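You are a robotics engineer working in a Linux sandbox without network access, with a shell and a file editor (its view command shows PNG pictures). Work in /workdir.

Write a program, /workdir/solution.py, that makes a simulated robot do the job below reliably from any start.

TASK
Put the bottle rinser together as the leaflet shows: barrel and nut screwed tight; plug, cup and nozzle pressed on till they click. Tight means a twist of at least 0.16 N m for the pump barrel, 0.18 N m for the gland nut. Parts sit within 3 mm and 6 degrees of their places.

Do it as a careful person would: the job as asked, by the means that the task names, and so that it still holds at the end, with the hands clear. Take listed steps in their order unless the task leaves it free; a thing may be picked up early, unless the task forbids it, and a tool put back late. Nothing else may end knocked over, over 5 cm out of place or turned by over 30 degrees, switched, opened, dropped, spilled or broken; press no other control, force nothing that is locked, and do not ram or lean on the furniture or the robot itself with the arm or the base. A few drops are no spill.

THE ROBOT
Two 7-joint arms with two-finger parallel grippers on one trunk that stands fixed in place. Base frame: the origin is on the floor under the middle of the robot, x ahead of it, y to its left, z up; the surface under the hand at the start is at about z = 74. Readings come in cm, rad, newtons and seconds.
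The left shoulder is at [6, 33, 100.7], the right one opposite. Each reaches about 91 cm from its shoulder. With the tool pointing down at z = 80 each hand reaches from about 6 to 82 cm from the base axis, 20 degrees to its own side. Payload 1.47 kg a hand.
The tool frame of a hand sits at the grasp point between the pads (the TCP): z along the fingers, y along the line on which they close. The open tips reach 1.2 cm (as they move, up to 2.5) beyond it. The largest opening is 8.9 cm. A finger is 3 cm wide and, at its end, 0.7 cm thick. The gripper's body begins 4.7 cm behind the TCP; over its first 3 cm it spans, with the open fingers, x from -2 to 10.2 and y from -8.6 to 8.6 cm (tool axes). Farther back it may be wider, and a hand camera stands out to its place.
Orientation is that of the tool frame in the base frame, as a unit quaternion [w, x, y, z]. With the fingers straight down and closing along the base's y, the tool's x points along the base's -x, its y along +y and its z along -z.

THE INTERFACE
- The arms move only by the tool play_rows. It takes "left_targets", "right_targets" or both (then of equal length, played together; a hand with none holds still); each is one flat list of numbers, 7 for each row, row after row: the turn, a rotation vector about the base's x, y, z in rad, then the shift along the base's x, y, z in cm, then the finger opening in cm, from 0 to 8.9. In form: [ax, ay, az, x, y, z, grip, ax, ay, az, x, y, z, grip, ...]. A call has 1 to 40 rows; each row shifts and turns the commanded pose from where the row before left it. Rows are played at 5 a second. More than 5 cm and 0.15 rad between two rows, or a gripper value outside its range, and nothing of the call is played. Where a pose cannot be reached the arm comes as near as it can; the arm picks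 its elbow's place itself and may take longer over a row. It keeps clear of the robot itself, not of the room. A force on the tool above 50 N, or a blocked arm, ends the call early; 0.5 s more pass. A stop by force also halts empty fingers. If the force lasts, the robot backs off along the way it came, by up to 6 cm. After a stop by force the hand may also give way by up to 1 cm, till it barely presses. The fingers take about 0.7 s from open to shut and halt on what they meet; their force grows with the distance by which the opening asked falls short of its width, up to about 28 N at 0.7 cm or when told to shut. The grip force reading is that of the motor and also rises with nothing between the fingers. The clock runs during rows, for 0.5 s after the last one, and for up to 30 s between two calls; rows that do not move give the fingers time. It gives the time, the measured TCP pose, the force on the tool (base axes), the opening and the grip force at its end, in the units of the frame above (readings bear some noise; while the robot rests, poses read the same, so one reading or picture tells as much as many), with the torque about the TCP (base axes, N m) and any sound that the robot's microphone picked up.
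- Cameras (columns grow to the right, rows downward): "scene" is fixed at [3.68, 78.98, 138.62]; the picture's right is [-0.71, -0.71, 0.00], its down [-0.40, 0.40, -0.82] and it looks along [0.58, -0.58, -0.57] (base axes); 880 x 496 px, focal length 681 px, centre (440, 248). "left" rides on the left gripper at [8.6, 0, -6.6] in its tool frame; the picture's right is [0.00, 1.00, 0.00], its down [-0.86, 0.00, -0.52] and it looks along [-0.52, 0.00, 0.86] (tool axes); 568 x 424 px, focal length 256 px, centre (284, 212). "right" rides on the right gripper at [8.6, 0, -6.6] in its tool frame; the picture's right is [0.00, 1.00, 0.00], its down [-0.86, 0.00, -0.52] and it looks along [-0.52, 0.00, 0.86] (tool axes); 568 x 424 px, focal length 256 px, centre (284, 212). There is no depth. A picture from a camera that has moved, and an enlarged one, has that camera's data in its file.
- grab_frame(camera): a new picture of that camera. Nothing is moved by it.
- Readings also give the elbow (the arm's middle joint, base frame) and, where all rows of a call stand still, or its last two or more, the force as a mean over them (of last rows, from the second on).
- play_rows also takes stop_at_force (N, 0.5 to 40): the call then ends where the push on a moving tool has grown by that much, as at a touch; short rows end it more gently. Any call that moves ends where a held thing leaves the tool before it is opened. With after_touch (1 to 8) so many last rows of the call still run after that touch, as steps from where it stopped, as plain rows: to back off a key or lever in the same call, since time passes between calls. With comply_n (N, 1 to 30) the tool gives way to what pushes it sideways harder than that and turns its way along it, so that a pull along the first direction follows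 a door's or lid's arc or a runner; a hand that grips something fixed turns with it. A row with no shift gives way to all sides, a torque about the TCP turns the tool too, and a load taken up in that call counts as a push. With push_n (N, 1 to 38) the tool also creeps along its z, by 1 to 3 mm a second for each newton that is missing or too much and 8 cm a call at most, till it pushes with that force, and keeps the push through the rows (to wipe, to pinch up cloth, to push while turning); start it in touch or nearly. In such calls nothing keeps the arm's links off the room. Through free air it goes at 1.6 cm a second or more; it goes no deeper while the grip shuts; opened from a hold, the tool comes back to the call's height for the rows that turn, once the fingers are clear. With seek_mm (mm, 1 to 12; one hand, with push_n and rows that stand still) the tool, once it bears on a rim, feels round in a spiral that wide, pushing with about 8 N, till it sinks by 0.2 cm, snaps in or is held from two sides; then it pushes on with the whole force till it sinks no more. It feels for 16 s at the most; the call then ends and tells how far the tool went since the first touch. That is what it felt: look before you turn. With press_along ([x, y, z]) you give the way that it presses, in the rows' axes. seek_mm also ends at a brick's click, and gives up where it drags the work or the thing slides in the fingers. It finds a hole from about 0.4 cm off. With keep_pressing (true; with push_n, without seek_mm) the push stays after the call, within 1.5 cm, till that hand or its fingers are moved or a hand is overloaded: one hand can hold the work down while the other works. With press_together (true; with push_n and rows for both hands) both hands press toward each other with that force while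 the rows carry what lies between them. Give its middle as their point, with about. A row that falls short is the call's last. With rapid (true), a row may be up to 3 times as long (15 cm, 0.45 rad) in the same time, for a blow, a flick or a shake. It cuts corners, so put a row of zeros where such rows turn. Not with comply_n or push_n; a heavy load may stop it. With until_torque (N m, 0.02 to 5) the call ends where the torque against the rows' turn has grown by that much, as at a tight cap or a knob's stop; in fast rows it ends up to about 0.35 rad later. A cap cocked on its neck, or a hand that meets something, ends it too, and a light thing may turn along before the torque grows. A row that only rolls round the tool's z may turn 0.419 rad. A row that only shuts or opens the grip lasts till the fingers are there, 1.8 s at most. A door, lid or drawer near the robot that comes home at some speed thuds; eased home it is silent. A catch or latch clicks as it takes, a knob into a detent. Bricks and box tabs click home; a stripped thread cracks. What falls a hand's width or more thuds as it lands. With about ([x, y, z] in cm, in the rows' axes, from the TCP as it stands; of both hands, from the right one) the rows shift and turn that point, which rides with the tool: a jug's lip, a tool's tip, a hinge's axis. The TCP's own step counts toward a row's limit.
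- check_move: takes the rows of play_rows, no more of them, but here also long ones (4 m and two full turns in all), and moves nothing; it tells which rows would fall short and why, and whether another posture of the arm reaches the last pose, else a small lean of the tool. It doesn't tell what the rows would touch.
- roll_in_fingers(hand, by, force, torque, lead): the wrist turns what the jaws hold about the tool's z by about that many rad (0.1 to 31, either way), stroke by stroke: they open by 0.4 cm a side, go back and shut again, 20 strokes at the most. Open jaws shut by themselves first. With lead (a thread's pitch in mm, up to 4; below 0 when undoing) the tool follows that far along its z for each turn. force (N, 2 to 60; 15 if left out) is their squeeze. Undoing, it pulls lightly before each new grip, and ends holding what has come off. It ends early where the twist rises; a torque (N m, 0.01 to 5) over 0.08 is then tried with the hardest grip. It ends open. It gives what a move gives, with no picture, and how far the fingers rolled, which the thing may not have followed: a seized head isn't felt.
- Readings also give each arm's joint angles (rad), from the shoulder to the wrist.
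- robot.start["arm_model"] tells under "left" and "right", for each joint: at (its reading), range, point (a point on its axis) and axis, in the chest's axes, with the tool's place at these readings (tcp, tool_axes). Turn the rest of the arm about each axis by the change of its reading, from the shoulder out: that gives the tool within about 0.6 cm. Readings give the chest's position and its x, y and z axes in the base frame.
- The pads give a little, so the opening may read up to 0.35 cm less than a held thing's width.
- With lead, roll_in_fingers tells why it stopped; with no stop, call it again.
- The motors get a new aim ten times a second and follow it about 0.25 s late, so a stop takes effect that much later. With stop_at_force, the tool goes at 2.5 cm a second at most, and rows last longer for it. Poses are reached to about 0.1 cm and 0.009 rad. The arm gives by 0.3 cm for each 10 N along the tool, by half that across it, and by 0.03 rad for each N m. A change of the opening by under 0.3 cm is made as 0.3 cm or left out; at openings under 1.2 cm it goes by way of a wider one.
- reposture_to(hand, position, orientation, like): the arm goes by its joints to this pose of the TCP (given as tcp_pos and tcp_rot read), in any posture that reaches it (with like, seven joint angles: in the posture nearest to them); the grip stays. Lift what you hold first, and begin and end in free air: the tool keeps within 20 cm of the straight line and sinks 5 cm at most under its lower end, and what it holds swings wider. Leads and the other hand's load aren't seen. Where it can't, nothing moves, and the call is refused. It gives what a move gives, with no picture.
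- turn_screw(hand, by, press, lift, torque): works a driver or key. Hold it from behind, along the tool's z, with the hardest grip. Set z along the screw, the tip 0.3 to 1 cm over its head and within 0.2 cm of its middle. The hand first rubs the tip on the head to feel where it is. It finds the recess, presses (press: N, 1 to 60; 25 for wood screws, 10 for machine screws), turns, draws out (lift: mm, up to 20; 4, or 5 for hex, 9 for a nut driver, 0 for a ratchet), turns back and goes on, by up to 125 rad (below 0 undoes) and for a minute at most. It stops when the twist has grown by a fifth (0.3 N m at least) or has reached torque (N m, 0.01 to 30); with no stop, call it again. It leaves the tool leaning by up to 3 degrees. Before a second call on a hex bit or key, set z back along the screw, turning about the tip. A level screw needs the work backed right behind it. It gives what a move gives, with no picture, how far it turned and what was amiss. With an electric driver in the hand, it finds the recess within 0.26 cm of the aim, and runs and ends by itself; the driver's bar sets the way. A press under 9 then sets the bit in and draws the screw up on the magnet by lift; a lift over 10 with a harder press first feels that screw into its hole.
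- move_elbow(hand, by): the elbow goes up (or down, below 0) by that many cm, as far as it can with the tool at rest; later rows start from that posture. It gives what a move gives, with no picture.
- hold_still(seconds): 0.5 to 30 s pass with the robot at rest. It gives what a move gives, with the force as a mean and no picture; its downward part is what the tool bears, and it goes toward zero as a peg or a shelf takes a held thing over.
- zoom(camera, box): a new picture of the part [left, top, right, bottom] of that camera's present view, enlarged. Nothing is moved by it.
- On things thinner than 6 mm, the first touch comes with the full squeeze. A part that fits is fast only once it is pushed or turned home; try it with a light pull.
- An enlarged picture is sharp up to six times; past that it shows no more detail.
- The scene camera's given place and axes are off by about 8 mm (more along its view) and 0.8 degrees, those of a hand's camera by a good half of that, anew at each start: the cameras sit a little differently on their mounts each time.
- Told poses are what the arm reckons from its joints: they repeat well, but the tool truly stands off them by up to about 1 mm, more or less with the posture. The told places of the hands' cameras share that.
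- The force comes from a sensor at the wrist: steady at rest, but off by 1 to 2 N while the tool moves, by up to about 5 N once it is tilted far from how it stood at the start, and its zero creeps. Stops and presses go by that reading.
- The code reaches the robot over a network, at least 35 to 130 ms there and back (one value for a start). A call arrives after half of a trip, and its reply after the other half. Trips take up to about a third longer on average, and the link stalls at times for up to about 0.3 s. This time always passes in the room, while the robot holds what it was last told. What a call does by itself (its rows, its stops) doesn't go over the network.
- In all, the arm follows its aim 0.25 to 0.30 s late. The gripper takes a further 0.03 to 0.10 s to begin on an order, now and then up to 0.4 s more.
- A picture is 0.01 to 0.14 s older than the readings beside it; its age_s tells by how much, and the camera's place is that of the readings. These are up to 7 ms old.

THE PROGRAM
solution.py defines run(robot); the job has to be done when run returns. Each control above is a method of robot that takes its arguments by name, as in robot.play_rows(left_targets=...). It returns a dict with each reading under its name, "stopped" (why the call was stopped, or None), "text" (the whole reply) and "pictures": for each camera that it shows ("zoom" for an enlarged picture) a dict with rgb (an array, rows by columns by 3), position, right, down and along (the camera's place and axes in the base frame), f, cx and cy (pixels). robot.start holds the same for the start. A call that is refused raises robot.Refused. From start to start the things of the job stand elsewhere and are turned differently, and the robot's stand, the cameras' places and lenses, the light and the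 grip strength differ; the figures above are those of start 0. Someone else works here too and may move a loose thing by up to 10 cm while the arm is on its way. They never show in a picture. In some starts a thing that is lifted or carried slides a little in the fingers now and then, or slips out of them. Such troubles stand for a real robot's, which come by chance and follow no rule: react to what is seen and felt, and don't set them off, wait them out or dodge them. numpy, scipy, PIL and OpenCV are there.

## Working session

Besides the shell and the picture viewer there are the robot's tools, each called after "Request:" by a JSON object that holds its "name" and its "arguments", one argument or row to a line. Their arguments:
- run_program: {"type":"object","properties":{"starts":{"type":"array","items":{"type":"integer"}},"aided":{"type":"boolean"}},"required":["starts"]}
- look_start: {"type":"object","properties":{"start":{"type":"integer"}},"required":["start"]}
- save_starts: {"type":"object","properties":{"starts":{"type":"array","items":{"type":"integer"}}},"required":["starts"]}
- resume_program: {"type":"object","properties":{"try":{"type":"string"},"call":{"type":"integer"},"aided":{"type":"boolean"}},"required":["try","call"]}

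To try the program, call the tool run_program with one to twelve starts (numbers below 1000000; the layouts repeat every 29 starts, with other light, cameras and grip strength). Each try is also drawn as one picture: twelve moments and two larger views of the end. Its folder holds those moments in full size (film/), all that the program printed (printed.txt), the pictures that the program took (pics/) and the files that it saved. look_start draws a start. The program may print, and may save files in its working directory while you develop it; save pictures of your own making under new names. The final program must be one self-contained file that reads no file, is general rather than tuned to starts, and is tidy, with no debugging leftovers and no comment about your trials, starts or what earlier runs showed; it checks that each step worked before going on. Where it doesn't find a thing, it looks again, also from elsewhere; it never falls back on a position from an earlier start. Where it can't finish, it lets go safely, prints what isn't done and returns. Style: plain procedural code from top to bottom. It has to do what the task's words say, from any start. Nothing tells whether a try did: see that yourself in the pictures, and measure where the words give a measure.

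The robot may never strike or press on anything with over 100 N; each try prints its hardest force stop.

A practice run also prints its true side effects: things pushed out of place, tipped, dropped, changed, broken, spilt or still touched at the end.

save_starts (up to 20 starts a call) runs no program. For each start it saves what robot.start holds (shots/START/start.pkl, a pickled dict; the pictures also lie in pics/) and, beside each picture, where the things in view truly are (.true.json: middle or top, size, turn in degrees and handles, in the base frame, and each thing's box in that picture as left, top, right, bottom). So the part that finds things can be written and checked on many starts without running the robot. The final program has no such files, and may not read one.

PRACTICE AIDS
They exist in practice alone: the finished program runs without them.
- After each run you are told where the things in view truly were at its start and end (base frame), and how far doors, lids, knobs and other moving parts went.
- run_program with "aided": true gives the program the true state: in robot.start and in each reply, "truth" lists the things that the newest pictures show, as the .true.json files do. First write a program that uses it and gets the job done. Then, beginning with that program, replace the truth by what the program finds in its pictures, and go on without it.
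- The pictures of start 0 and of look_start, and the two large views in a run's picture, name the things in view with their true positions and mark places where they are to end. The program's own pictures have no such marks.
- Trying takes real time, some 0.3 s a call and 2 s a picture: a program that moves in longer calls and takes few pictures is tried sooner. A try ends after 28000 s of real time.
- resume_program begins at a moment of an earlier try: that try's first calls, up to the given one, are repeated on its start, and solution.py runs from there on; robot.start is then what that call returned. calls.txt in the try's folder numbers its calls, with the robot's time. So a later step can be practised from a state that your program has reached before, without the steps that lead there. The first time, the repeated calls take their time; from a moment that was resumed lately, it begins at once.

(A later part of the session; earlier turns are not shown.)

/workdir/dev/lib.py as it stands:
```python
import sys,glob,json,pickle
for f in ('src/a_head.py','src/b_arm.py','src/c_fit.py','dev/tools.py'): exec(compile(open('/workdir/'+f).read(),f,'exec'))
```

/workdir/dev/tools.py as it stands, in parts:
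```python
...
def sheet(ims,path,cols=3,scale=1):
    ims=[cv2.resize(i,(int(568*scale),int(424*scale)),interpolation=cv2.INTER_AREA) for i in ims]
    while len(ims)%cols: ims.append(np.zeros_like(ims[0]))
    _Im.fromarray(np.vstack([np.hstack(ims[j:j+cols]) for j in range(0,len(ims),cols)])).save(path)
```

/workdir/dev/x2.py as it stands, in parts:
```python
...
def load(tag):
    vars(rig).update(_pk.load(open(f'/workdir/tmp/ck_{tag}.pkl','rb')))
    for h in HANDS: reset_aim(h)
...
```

Request:
{"name": "run_program", "arguments": {
  "starts": [3],
  "aided": true
}}

```text
start 3: the program ran to its end; ended at 38 s after 38 calls; force stops 0; side effects: none; picture: runs/028_start3/film.png
truly, at the start (base frame, cm): rinser bowl middle [64.7, 12.3, 77.0], turned 89.0 degrees; strainer ring middle [48.8, 38.3, 76.0], turned -164.0 degrees; seal ring middle [55.9, 48.2, 74.9], turned 104.0 degrees; valve ball middle [64.8, -17.1, 75.7], turned -144.0 degrees; spring middle [50.9, -30.2, 76.2], turned 72.0 degrees; plunger middle [73.5, -14.0, 79.7], turned 90.0 degrees; guide bush middle [64.1, -3.4, 76.1], turned 110.0 degrees; drip grid middle [68.5, 36.5, 76.2], turned 90.0 degrees; drain plug middle [56.3, -4.6, 76.2], turned -129.0 degrees; pump barrel middle [81.0, 2.8, 75.7], turned -2.0 degrees; gland nut middle [58.3, -27.4, 75.5], turned 18.0 degrees; bottle cup middle [80.7, -22.3, 75.8], turned 143.0 degrees; spray nozzle middle [53.5, -10.7, 76.3], turned 50.0 degrees; grid board middle [64.0, 36.5, 74.8], turned -90.0 degrees
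truly, at the end (base frame, cm): rinser bowl middle [64.7, 12.3, 77.0], turned 89.0 degrees; strainer ring middle [48.8, 38.3, 76.0], turned -164.0 degrees; seal ring middle [55.9, 48.2, 74.9], turned 104.0 degrees; spring middle [50.9, -30.2, 76.2], turned 72.0 degrees; plunger middle [73.5, -14.0, 79.7], turned 90.0 degrees; guide bush middle [64.1, -3.4, 76.1], turned 110.0 degrees; drip grid middle [68.5, 36.5, 76.2], turned 90.0 degrees; drain plug middle [56.3, -4.6, 76.2], turned -129.0 degrees; pump barrel middle [81.0, 2.8, 75.7], turned -2.0 degrees; gland nut middle [58.3, -27.4, 75.5], turned 18.0 degrees; bottle cup middle [80.7, -22.3, 75.8], turned 143.0 degrees; spray nozzle middle [53.5, -10.7, 76.3], turned 50.0 degrees; muslin middle [35.0, -58.3, 75.9], its own corners [[25.5, -62.3, 74.1], [29.8, -55.0, 74.1], [40.3, -55.9, 74.1], [34.4, -65.4, 74.2]], 23% lying open; blue glass cloth middle [52.5, -60.7, 76.0], its own corners [[52.3, -61.0, 74.1], [56.9, -49.0, 75.8], [57.7, -53.5, 77.1], [42.7, -66.3, 74.1]], 22% lying open; grid board middle [64.0, 36.5, 74.8], turned -90.0 degrees
```

```bash
cd /workdir && python - <<'EOF'
exec(open('/workdir/dev/lib.py').read())
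d=pickle.load(open(sorted(glob.glob('runs/*/survey.pkl'))[-1],'rb'))
print(d['sample'][:600]); print(list(d['truth']))
print([(v['f'],v['centre'],v['rgb'].shape) for v in d['views']][:2])
sheet([v['rgb'] for v in d['views']][1:],'tmp/m.png',2,1.2)
EOF
```

```text
[{'name': 'rinser bowl', 'centre': [64.7, 12.3, 77.0], 'size': [17.9, 17.9, 6.0], 'yaw': 89.0, 'tilt': 0, 'foot_top_z': [74.0, 80.0]}, {'name': 'strainer ring', 'centre': [48.8, 38.3, 76.0], 'size': [5.4, 5.4, 2.4], 'yaw': -164.0, 'tilt': 20, 'foot_top_z': [73.8, 78.3]}, {'name': 'seal ring', 'centre': [55.9, 48.2, 74.9], 'size': [3.6, 3.6, 0.5], 'yaw': 104.0, 'tilt': 24, 'foot_top_z': [73.8, 76.1]}, {'name': 'valve ball', 'centre': [64.8, -17.1, 75.7], 'size': [1.4, 1.4, 1.4], 'yaw': -144.0, 'tilt': 0, 'foot_top_z': [75.0, 76.4]}, {'name': 'spring', 'centre': [50.9, -30.2, 76.2], 'size': [2.2
['rinser bowl', 'strainer ring', 'seal ring', 'valve ball', 'spring', 'plunger', 'guide bush', 'drip grid', 'drain plug', 'pump barrel', 'gland nut', 'bottle cup', 'spray nozzle', 'grid board', 'muslin', 'blue glass cloth', 'pump board', 'bottle rinser leaflet']
[(512.4, array([567.5, 423.5]), (848, 1136, 3)), (512.4, array([567.5, 423.5]), (848, 1136, 3))]
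```

View /workdir/tmp/m.png

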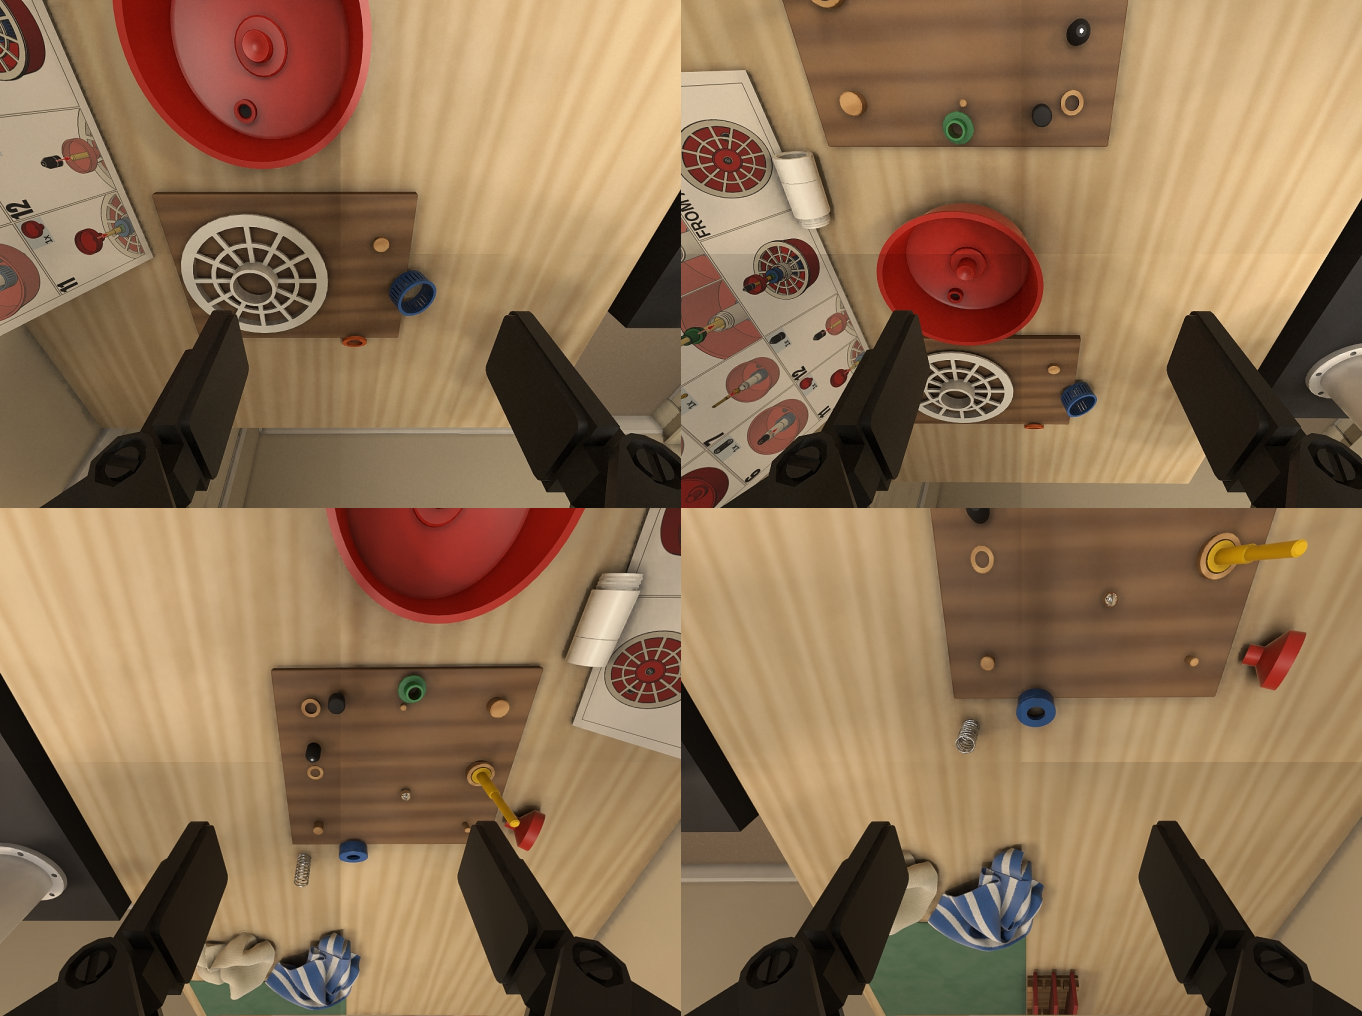

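```bash
cd /workdir && ls . src dev runs | head -150 && cat src/a_head.py src/b_arm.py
```

```text
.:
data
dev
lg.sh
mk.sh
pics
runs
shots
solution.py
src
start0
tmp

dev:
base.py
e1.py
e10.py
e11.py
e12.py
e13.py
e14.py
e15.py
e16.py
e17.py
e18.py
e2.py
e20.py
e3.py
e4.py
e5.py
e6.py
e7.py
e8.py
e9.py
eng.py
g1.py
g2.py
k1.py
kin.py
lib.py
mont.py
tools.py
x1.py
x2.py

runs:
002_start0
003_start0
004_start0
005_start0
006_start0
007_start0
008_start0
009_start0
010_start0
011_start0
012_start0
013_start0
014_start0
015_start0
016_start0
017_start0
018_start0
019_start0
020_start0
021_start0
022_start0
023_start0
024_start0
025_start0
026_start0
027_start0
028_start3

src:
a_head.py
b_arm.py
c_fit.py
"""Puts the bottle rinser together in the order of its leaflet.

Lengths are in cm, angles in rad, forces in N. A pose is a 4 x 4 matrix; a part's pose has its
origin in the middle of its foot and its z along its axis.
"""
from types import SimpleNamespace

import cv2
import numpy as np
from scipy.spatial.transform import Rotation

HANDS = ("left", "right")
UP = np.array([0.0, 0.0, 1.0])
OPEN = 8.9
CAMERA_AXES = Rotation.from_euler("zy", [90, -31.146], degrees=True).as_matrix()

# Sections of the parts as (radius, height), running counter-clockwise round the material.
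SECTIONS = {
    "bowl": [(0, .3), (7.3, .3), (7.78, .8), (8.68, 5.7), (8.98, 5.7), (8.98, 6), (8.38, 6),
             (7.45, 1.0), (7.2, .8), (2.2, .8), (2.2, 1.22), (2.07, 1.35), (1.09, 1.35),
             (1.09, 3.15), (1.03, 3.2), (0, 2.8)],
    "drain": [(.6, 0), (1, 0), (1, .8), (.7, .8), (.6, .7)],
    "strainer": [(2.305, 0), (2.695, 0), (2.695, 2.4), (2.305, 2.4)],
    "plug": [(0, 0), (.48, 0), (.565, .1), (.565, .7), (.898, .7), (.898, 2.29), (.82, 2.37),
             (0, 2.37)],
    "seal": [(1.193, 0), (1.798, 0), (1.798, .45), (1.745, .5), (1.193, .5)],
    "barrel": [(1.16, 0), (1.71, 0), (1.71, 2.3), (1.71, 6.22), (1.42, 6.22), (1.42, 7.5),
               (1.27, 7.5), (1.16, 7.39)],
    "ball": [(.7 * np.sin(a), .7 - .7 * np.cos(a)) for a in np.linspace(0, np.pi, 7)],
    "spring": [(.9, 0), (1.075, 0), (1.075, 4.5), (.9, 4.5)],
    "plunger": [(0, 0), (1.11, 0), (1.11, .87), (.598, .87), (.598, 4.7), (.445, 4.7),
                (.445, 9.38), (.32, 9.48), (0, 9.48)],
    "bush": [(.665, 0), (1.112, 0), (1.112, .6), (1.456, .6), (1.456, .81), (1.405, .86),
             (.905, .86), (.905, 2.13), (.855, 2.18), (.665, 2.18)],
    "nut": [(1.5, 0), (2.103, 0), (2.103, 1.53), (2.05, 1.58), (.975, 1.58), (.975, 1.2),
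            (1.5, 1.2)],
    "grid": [(7.56, 0), (8.2, 0), (8.2, .6), (8.96, .6), (8.96, .93), (7.56, .93)],
    "hub": [(2.34, .6), (2.75, .6), (2.75, 2.38), (2.34, 2.38)],
    "cup": [(.49, 0), (.955, 0), (.955, 1.2), (2.703, 2.41), (2.703, 3.62), (2.446, 3.62),
            (2.446, 2.58), (.49, 1.41)],
    "nozzle": [(0, 0), (.853, 0), (.853, 1.77), (.4, 2.6), (.149, 2.6), (0, 2.6)],
}
SECTIONS = {name: np.array(s + s[:1], float).round(4) for name, s in SECTIONS.items()}

rig = SimpleNamespace()
inverse = np.linalg.inv


class Trouble(Exception):
    """A step did not work out."""


# ---------------------------------------------------------------- geometry

def unit(vectors):
    return vectors / np.maximum(np.linalg.norm(vectors, axis=-1, keepdims=True), 1e-9)


def turn(vector):
    return cv2.Rodrigues(np.array(vector, float))[0]


def turn_vector(axes):
    return Rotation.from_matrix(axes).as_rotvec()


def frame(position=(0, 0, 0), axes=np.eye(3)):
    pose = np.eye(4)
    pose[:3, :3], pose[:3, 3] = axes, position
    return pose


def carry(pose, points):
    """Points given in the pose's frame, in the frame that the pose is given in."""
    return np.asarray(points, float) @ pose[:3, :3].T + pose[:3, 3]


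def shifted(pose, shift):
    return frame(pose[:3, 3] + shift, pose[:3, :3])


def heading(azimuth):
    return np.array([np.cos(azimuth), np.sin(azimuth), 0.0])


def tipped(axis):
    """The shortest turn that takes the vertical to this axis."""
    hinge = np.cross(UP, axis) + [1e-8, 0, 0]
    return turn(hinge / np.linalg.norm(hinge) * np.arccos(np.clip(axis[2], -1, 1)))


def tilt_of(pose):
    return np.arccos(np.clip(pose[2, 2], -1, 1))


def height_of(name):
    return SECTIONS["hub" if name == "grid" else name][:, 1].max()


def radius_of(name):
    return SECTIONS[name][:, 0].max()


def middle_of(name, pose):
    return carry(pose, UP * height_of(name) / 2)


def lowest_of(name, pose):
    radii, heights = SECTIONS[name].T
    return pose[2, 3] + (heights * pose[2, 2] - radii * np.sin(tilt_of(pose))).min()


def pointing_down(position, yaw, pitch=0.0):
    """A tool pose with the fingers down; at yaw 0 the camera is on the robot's side."""
    return frame(position, turn(UP * yaw) @ turn([0, np.pi + pitch, 0]))


def tip_reach(opening):
    """How far the finger tips stand beyond the TCP; they swing on a parallel linkage."""
    return np.sqrt(5.5 ** 2 - (opening / 2 - 0.9) ** 2) - 3.0


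def finger_boxes(opening):
    """Both fingers' pads, backs and links as (low corner, high corner) in the tool frame."""
    side, tip = opening / 2, tip_reach(opening)
    one = np.array([[(-1.5, side, tip - 3.9), (1.5, side + 0.7, tip)],
                    [(-0.9, side + 0.7, tip - 3.9), (0.9, side + 1.25, tip - 0.6)],
                    [(-1.6, side, -4.7), (1.6, side + 1.6, tip - 3.7)],
                    [(-1.6, side, -8.0), (1.6, 5.6 + 0.34 * opening, min(tip - 5.6, -3.6))]])
    return np.concatenate([one, np.sort(one * [1, -1, 1], axis=1)])


# ---------------------------------------------------------------- arms

def call(control, **arguments):
    reply = getattr(rig.robot, control)(**arguments)
    rig.reading.update(reply)
    return reply


def tool_pose(hand):
    w, x, y, z = rig.reading[hand + "_tcp_rot"]
    return frame(rig.reading[hand + "_tcp_pos"], Rotation.from_quat([x, y, z, w]).as_matrix())


def opening_of(hand):
    return rig.reading[hand + "_finger_gap"]


def joints_of(hand):
    return np.array(rig.reading[hand + "_joint angles"])


def shoulder_of(hand):
    return carry(rig.chest, rig.arms[hand]["point"][0])


def arm_pose(hand, joints):
    """The tool's pose, and a point on and the direction of each joint's axis."""
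    arm = rig.arms[hand]
    axes, origin = rig.chest[:3, :3], rig.chest[:3, 3]
    points, directions = [], []
    for point, axis, change in zip(arm["point"], arm["axis"], joints - arm["at"]):
        points.append(origin + axes @ point)
        directions.append(axes @ axis)
        axes = axes @ turn(axis * change)
        origin = points[-1] - axes @ point
    tool = frame(origin + axes @ arm["tcp"], axes @ arm["tool_axes"].T)
    return tool, np.array(points), np.array(directions)


def posture_for(hand, goal):
    """Joint angles with the elbow up that reach the goal with room to spare, or None."""
    arm = rig.arms[hand]
    sense = np.sign(arm["axis"][0][2])
    flange = carry(goal, [0, 0, -24.7]) - shoulder_of(hand)
    if np.linalg.norm(flange) > 73:
        return None
    joints = np.array([sense * np.arctan2(flange[1], flange[0]), 0.4, 0, 1.6, 0, 1.1, 0])
    axes = arm_pose(hand, joints)[0][:3, :3]
    joints[6] = sense * np.arctan2(goal[:3, 0] @ axes[:, 1], goal[:3, 0] @ axes[:, 0])
    for _ in range(30):
        tool, points, directions = arm_pose(hand, joints)
        error = np.r_[goal[:3, 3] - tool[:3, 3], 20 * turn_vector(goal[:3, :3] @ tool[:3, :3].T)]
        if np.abs(error).max() < 0.02:
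            break
        slopes = np.r_[np.cross(directions, tool[:3, 3] - points).T, 20 * directions.T]
        slopes[:, 2] = 0
        step = slopes.T @ np.linalg.solve(slopes @ slopes.T + 0.5 * np.eye(6), error)
        joints += step * min(1, 0.4 / max(np.abs(step).max(), 1e-9))
    else:
        return None
    joints[6] = (joints[6] + np.pi) % (2 * np.pi) - np.pi
    spare = np.minimum(joints - arm["range"][:, 0], arm["range"][:, 1] - joints)
    if spare.min() < 0.15 or joints[3] < 0.7 or joints[5] < 0.25:
        return None
    return joints


def difference(pose, other):
    """The turn and the shift that take the other pose to this one."""
    return np.r_[turn_vector(pose[:3, :3] @ other[:3, :3].T), pose[:3, 3] - other[:3, 3]]


def after_row(pose, row):
    return frame(pose[:3, 3] + row[3:6], turn(row[:3]) @ pose[:3, :3])


def rows_through(hand, poses, step):
    rows, last = [], rig.aim[hand]
    for pose in poses:
        change = difference(pose, last)
        count = max(np.linalg.norm(change[3:]) / step, np.linalg.norm(change[:3]) / 0.14, 1)
        count = int(np.ceil(count))
        rows += [np.r_[change / count, rig.grip[hand]]] * count
        last = pose
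    return rows


def reset_aim(hand):
    rig.aim[hand], rig.aim_weight[hand] = tool_pose(hand), 0.5


def play(hand, rows, **options):
    """Plays rows of one hand and keeps track of the pose that the arm aims at."""
    for first in range(0, len(rows), 40):
        batch = rows[first:first + 40]
        reply = call("play_rows", **{hand + "_targets": np.ravel(batch).tolist()}, **options)
        for row in batch:
            rig.aim[hand] = after_row(rig.aim[hand], row)
        off = np.linalg.norm(difference(tool_pose(hand), rig.aim[hand]) * np.repeat([15, 1], 3))
        if reply["stopped"] or "push_n" in options or off > 0.7:
            reset_aim(hand)
        if reply["stopped"]:
            break
    return reply


def move(hand, goal, step=3.5, **options):
    return play(hand, rows_through(hand, [goal], step), **options)


def rest(hand, seconds=0.5):
    """Lets the arm settle; gives the force on the tool. The readings refine the arm's aim."""
    force = np.array(call("hold_still", seconds=seconds)[hand + "_mean force"])
    rig.aim_weight[hand] = min(rig.aim_weight[hand] + 1, 4)
    off = difference(tool_pose(hand), rig.aim[hand])
    rig.aim[hand] = after_row(rig.aim[hand], off / rig.aim_weight[hand])
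    return force


def still_rows(hand, count):
    return [np.r_[np.zeros(6), rig.grip[hand]]] * count


def set_grip(hand, opening):
    rig.grip[hand] = float(np.clip(opening, 0, OPEN))
    return play(hand, still_rows(hand, 2))


def reposture(hand, goal, joints):
    x, y, z, w = Rotation.from_matrix(goal[:3, :3]).as_quat().tolist()
    call("reposture_to", hand=hand, position=goal[:3, 3].tolist(), orientation=[w, x, y, z],
         like=joints.tolist())
    reset_aim(hand)


def cross_over(hand, goal, step=3.5):
    """Goes straight to the goal, with the wrist turning the way that its joints allow."""
    start, first, last = tool_pose(hand), joints_of(hand), posture_for(hand, goal)
    if last is None:
        raise Trouble(f"the {hand} hand can't reach a pose")
    count = int(np.abs(last - first).max() / 0.5) + 1
    way = [frame(start[:3, 3] + share * (goal[:3, 3] - start[:3, 3]),
                 arm_pose(hand, first + share * (last - first))[0][:3, :3])
           for share in np.arange(1, count) / count]
    return play(hand, rows_through(hand, way + [goal], step))
```

```bash
cd /workdir && cat src/c_fit.py && cat mk.sh lg.sh
```

```text
# ---------------------------------------------------------------- pictures

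def camera_pose(picture):
    left, _, right = np.linalg.svd(np.array([picture[k] for k in ("right", "down", "along")]).T)
    return frame(picture["position"], left @ right)


def view_of(hand, picture):
    """A hand camera's picture with its calibrated camera and the tool's pose."""
    tool = frame(rig.reading[hand + "_tcp_pos"], camera_pose(picture)[:3, :3] @ CAMERA_AXES.T)
    return SimpleNamespace(hand=hand, rgb=picture["rgb"], f=picture["f"], blurred={}, tool=tool,
                           centre=np.array([picture["cx"], picture["cy"]]) - 0.5,
                           camera=tool @ rig.mount[hand], opening=opening_of(hand))


def project(view, points):
    local = carry(inverse(view.camera), points)
    return view.centre + view.f * local[..., :2] / np.maximum(local[..., 2:], 0.1)


def zoom_on(hand, middle, radius):
    """An enlarged picture that shows a ball of this radius round the middle."""
    size, f = rig.picture_size[hand], rig.focal[hand]
    local = carry(inverse(tool_pose(hand) @ rig.mount[hand]), middle)
    depth = max(local[2], 1.0)
    half = size * np.clip(f * radius * np.linalg.norm(local) / depth ** 2 / size[1], 1 / 12, 0.5)
    centre = np.clip(size / 2 + f * local[:2] / depth, half, size - half)
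    box = np.clip(np.r_[centre - half, centre + half], 0, np.r_[size, size])
    return view_of(hand, call("zoom", camera=hand, box=box.tolist())["pictures"]["zoom"])


def blurred(view, sigma):
    level = int(np.clip(round(2 * np.log2(sigma / 0.7)), 0, 8))
    if level not in view.blurred:
        view.blurred[level] = cv2.GaussianBlur(view.rgb.astype(np.float32), (0, 0),
                                               0.7 * 2 ** (level / 2))
    return view.blurred[level]


def sample(image, pixels):
    return cv2.remap(image, pixels.astype(np.float32), None, cv2.INTER_LINEAR,
                     borderMode=cv2.BORDER_REPLICATE)


# ---------------------------------------------------------------- fitting a part to its edges

def behind_section(section, points, eye):
    """Which points a body of revolution hides from the eye, all in the body's frame."""
    ray = eye - points
    rise = np.where(np.abs(ray[:, 2:]) < 1e-3, 1e-3, ray[:, 2:])
    (radius, height), (widen, climb) = section[:-1].T, np.diff(section, axis=0).T
    first, further = (height - points[:, 2:]) / rise, climb / rise
    x, y = points[:, :1] + first * ray[:, :1], points[:, 1:2] + first * ray[:, 1:2]
    dx, dy = further * ray[:, :1], further * ray[:, 1:2]
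    a = dx * dx + dy * dy - widen * widen
    a = np.where(np.abs(a) < 1e-12, 1e-12, a)
    b = x * dx + y * dy - radius * widen
    square = b * b - a * (x * x + y * y - radius * radius)
    hidden = np.zeros(a.shape, bool)
    for sign in (-1, 1):
        share = (-b + sign * np.sqrt(np.maximum(square, 0))) / a
        along = first + share * further
        hidden |= (square > 0) & (share >= 0) & (share <= 1) & (along > 1e-4) & (along < 1)
    return hidden.any(axis=1)


def behind_fingers(view, points, margin=0.05):
    to_tool = inverse(view.tool)
    eye = carry(to_tool, view.camera[:3, 3])
    ray = (carry(to_tool, points) - eye + 1e-9)[:, None, None]
    ends = (finger_boxes(view.opening) + [[-margin], [margin]] - eye) / ray
    enter, leave = ends.min(axis=2).max(axis=2), ends.max(axis=2).min(axis=2)
    return ((enter < leave) & (enter > 0) & (enter < 1)).any(axis=1)


def section_edges(section, eye):
    """Points and directions of a body's creases and outline that the eye sees, in its frame."""
    steps = np.diff(section, axis=0)
    normals = unit(np.c_[steps[:, 1], -steps[:, 0]])
    found = []
    for index, ((radius, height), (widen, climb)) in enumerate(zip(section, steps)):
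        if radius > 0:
            angles = np.linspace(0, 2 * np.pi, int(np.clip(40 * radius, 24, 120)), endpoint=False)
            normal = unit(normals[index] + normals[index - 1] + 1e-6)
            found.append(np.c_[angles, np.tile([radius, height, *normal, 0, 1, 0],
                                               (len(angles), 1))])
        if climb > 0.2:
            cosine = (radius + widen * (eye[2] - height) / climb) / (np.hypot(*eye[:2]) + 1e-6)
            shares = np.linspace(0.1, 0.9, int(np.clip(7 * np.hypot(widen, climb), 2, 30)))
            for sign in (-1, 1) if abs(cosine) < 1 else ():
                angle = np.arctan2(eye[1], eye[0]) + sign * np.arccos(cosine)
                found.append(np.c_[np.full(len(shares), angle),
                                   section[index] + shares[:, None] * steps[index],
                                   np.tile([*normals[index], widen, 0, climb], (len(shares), 1))])
    angles, radii, heights, outward, upward, *direction = np.concatenate(found).T[:, :, None]
    out = np.c_[np.cos(angles), np.sin(angles), 0 * angles]
    points = radii * out + heights * UP
    directions = direction[0] * out + direction[1] * np.cross(UP, out) + direction[2] * UP
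    seen = ~behind_section(section, points + 0.006 * (outward * out + upward * UP), eye)
    return points[seen], unit(directions[seen])


def part_edges(name, eye):
    """The edges of a part that the eye sees, in the part's frame."""
    if name == "ball":
        angles = np.linspace(0, 2 * np.pi, 60, endpoint=False)
        ring = np.array([heading(a) for a in angles]) @ tipped(unit(eye - 0.7 * UP)).T
        return 0.7 * (UP + ring), np.cross(unit(eye), ring)
    points, directions = section_edges(SECTIONS[name], eye)
    if name == "grid":
        more = section_edges(SECTIONS["hub"], eye)
        seen = ~behind_section(SECTIONS["hub"], points, eye) & (points[:, 2] > 0.5)
        return np.r_[points[seen], more[0]], np.r_[directions[seen], more[1]]
    return points, directions


def edges_in(view, name, pose, others=()):
    """The part's edges in the base frame, less those that are hidden or outside the picture."""
    eye = view.camera[:3, 3]
    points, directions = part_edges(name, carry(inverse(pose), eye))
    points, directions = carry(pose, points), directions @ pose[:3, :3].T
    pixels = project(view, points)
    seen = ((pixels > 3) & (pixels < np.array(view.rgb.shape[1::-1]) - 4)).all(axis=1)
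    seen &= ~behind_fingers(view, points)
    for other, other_pose in others:
        to_other = inverse(other_pose)
        seen &= ~behind_section(SECTIONS[other], carry(to_other, points), carry(to_other, eye))
    return points[seen], directions[seen]


def match_edges(view, points, directions, reach):
    """Looks across each model edge for an edge of the picture, about this far.

    Gives the way across the edge in space, how far the picture's edge lies that way, and its
    strength from 0 to 1.
    """
    if not len(points):
        return np.zeros((0, 3)), np.zeros(0), np.zeros(0)
    pixels = project(view, points)
    along = unit(project(view, points + 0.01 * directions) - pixels)
    across = np.c_[-along[:, 1], along[:, 0]]
    depth = (points - view.camera[:3, 3]) @ view.camera[:3, 2]
    slope = np.c_[across * view.f, -(across * (pixels - view.centre)).sum(axis=1)]
    slope = slope @ view.camera[:3, :3].T / depth[:, None]
    scale = np.linalg.norm(slope, axis=1)
    step = max(reach * np.median(scale) / 7, 0.5)
    offsets = np.arange(-9, 10) * step
    line = pixels[:, None] + across[:, None] * offsets[:, None]
    colours = np.mean([sample(blurred(view, 0.9 * step), line + along[:, None] * aside)
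                       for aside in np.array([-1.5, 0, 1.5]) * max(step, 1.5)], axis=0)
    change = np.linalg.norm(colours[:, 2:] - colours[:, :-2], axis=2)
    before, here, after = change[:, :-2], change[:, 1:-1], change[:, 2:]
    where = offsets[2:-2] + step * (after - before) / np.maximum(4 * here - 2 * (after + before), 1e-6)
    strength = here ** 2 / (here ** 2 + 8 ** 2) * (here >= before) * (here >= after)
    best = (strength * here ** 0.3 * np.exp(-0.5 * (where / (3.5 * step)) ** 2)).argmax(axis=1)
    pick = np.arange(len(best)), best
    return slope / scale[:, None], np.where(strength[pick] > 0, where[pick], 0) / scale, strength[pick]


def robust_step(slopes, misses, strengths, reach, slack, so_far):
    """The change of the unknowns that best removes the misses, with outliers weighed down."""
    change = np.zeros(len(slack))
    for tolerance in reach * np.array([1, 0.5, 0.33, 0.33]):
        weights = strengths / (1 + ((misses - slopes @ change) / tolerance) ** 2) ** 2 / (2 * reach) ** 2
        change = np.linalg.solve(slopes.T @ (slopes * weights[:, None]) + np.diag(slack ** -2.0),
                                 slopes.T @ (weights * misses) - so_far / slack ** 2)
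    return change


def motion_slopes(points, ways, basis):
    """How far points go along their ways as they shift along and turn about the basis's axes."""
    return np.c_[ways @ basis[:3, :3], np.cross(points - basis[:3, 3], ways) @ basis[:3, :3]]


def nudge(change):
    return frame(change[:3], turn(change[3:]))


def fit(name, pose, views, reaches, slack, basis=None, others=()):
    """Moves a part's pose onto its edges in the views, looking less and less far.

    The slack says how freely it shifts along and turns about the axes of the basis.
    """
    basis = frame(middle_of(name, pose)) if basis is None else basis
    start, total = pose, np.zeros(6)
    for reach in np.repeat(reaches, 2):
        slopes, misses, strengths = [], [], []
        for view in views:
            points, directions = edges_in(view, name, pose, others)
            ways, miss, strength = match_edges(view, points, directions, reach)
            slopes.append(motion_slopes(points, ways, basis @ frame(total[:3])))
            misses.append(miss)
            strengths.append(strength)
        total += robust_step(np.concatenate(slopes), np.concatenate(misses),
                             np.concatenate(strengths), reach, np.array(slack, float), total)
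        pose = basis @ nudge(total) @ inverse(basis) @ start
    return pose


def agreement(name, pose, view, others=()):
    """The share of the part's visible edges that lie on an edge of the picture."""
    points, directions = edges_in(view, name, pose, others)
    if len(points) < 20:
        return 0.0
    tolerance = max(0.03, 1.2 * np.linalg.norm(pose[:3, 3] - view.camera[:3, 3]) / view.f)
    _, misses, strengths = match_edges(view, points, directions, 1.5 * tolerance)
    return float(np.mean(strengths * np.exp(-0.5 * (misses / tolerance) ** 2)))

#!/bin/sh
cd /workdir
cat src/a_head.py src/b_arm.py src/c_fit.py dev/tools.py dev/x1.py "$@" > solution.py
#!/bin/sh
d=$(ls -d /workdir/runs/* | tail -1); echo $d; sed 's/  */ /g' $d/log.txt | cut -c1-${1:-420}; cp $d/sheet.jpg /workdir/tmp/sheet.jpg 2>/dev/null
```

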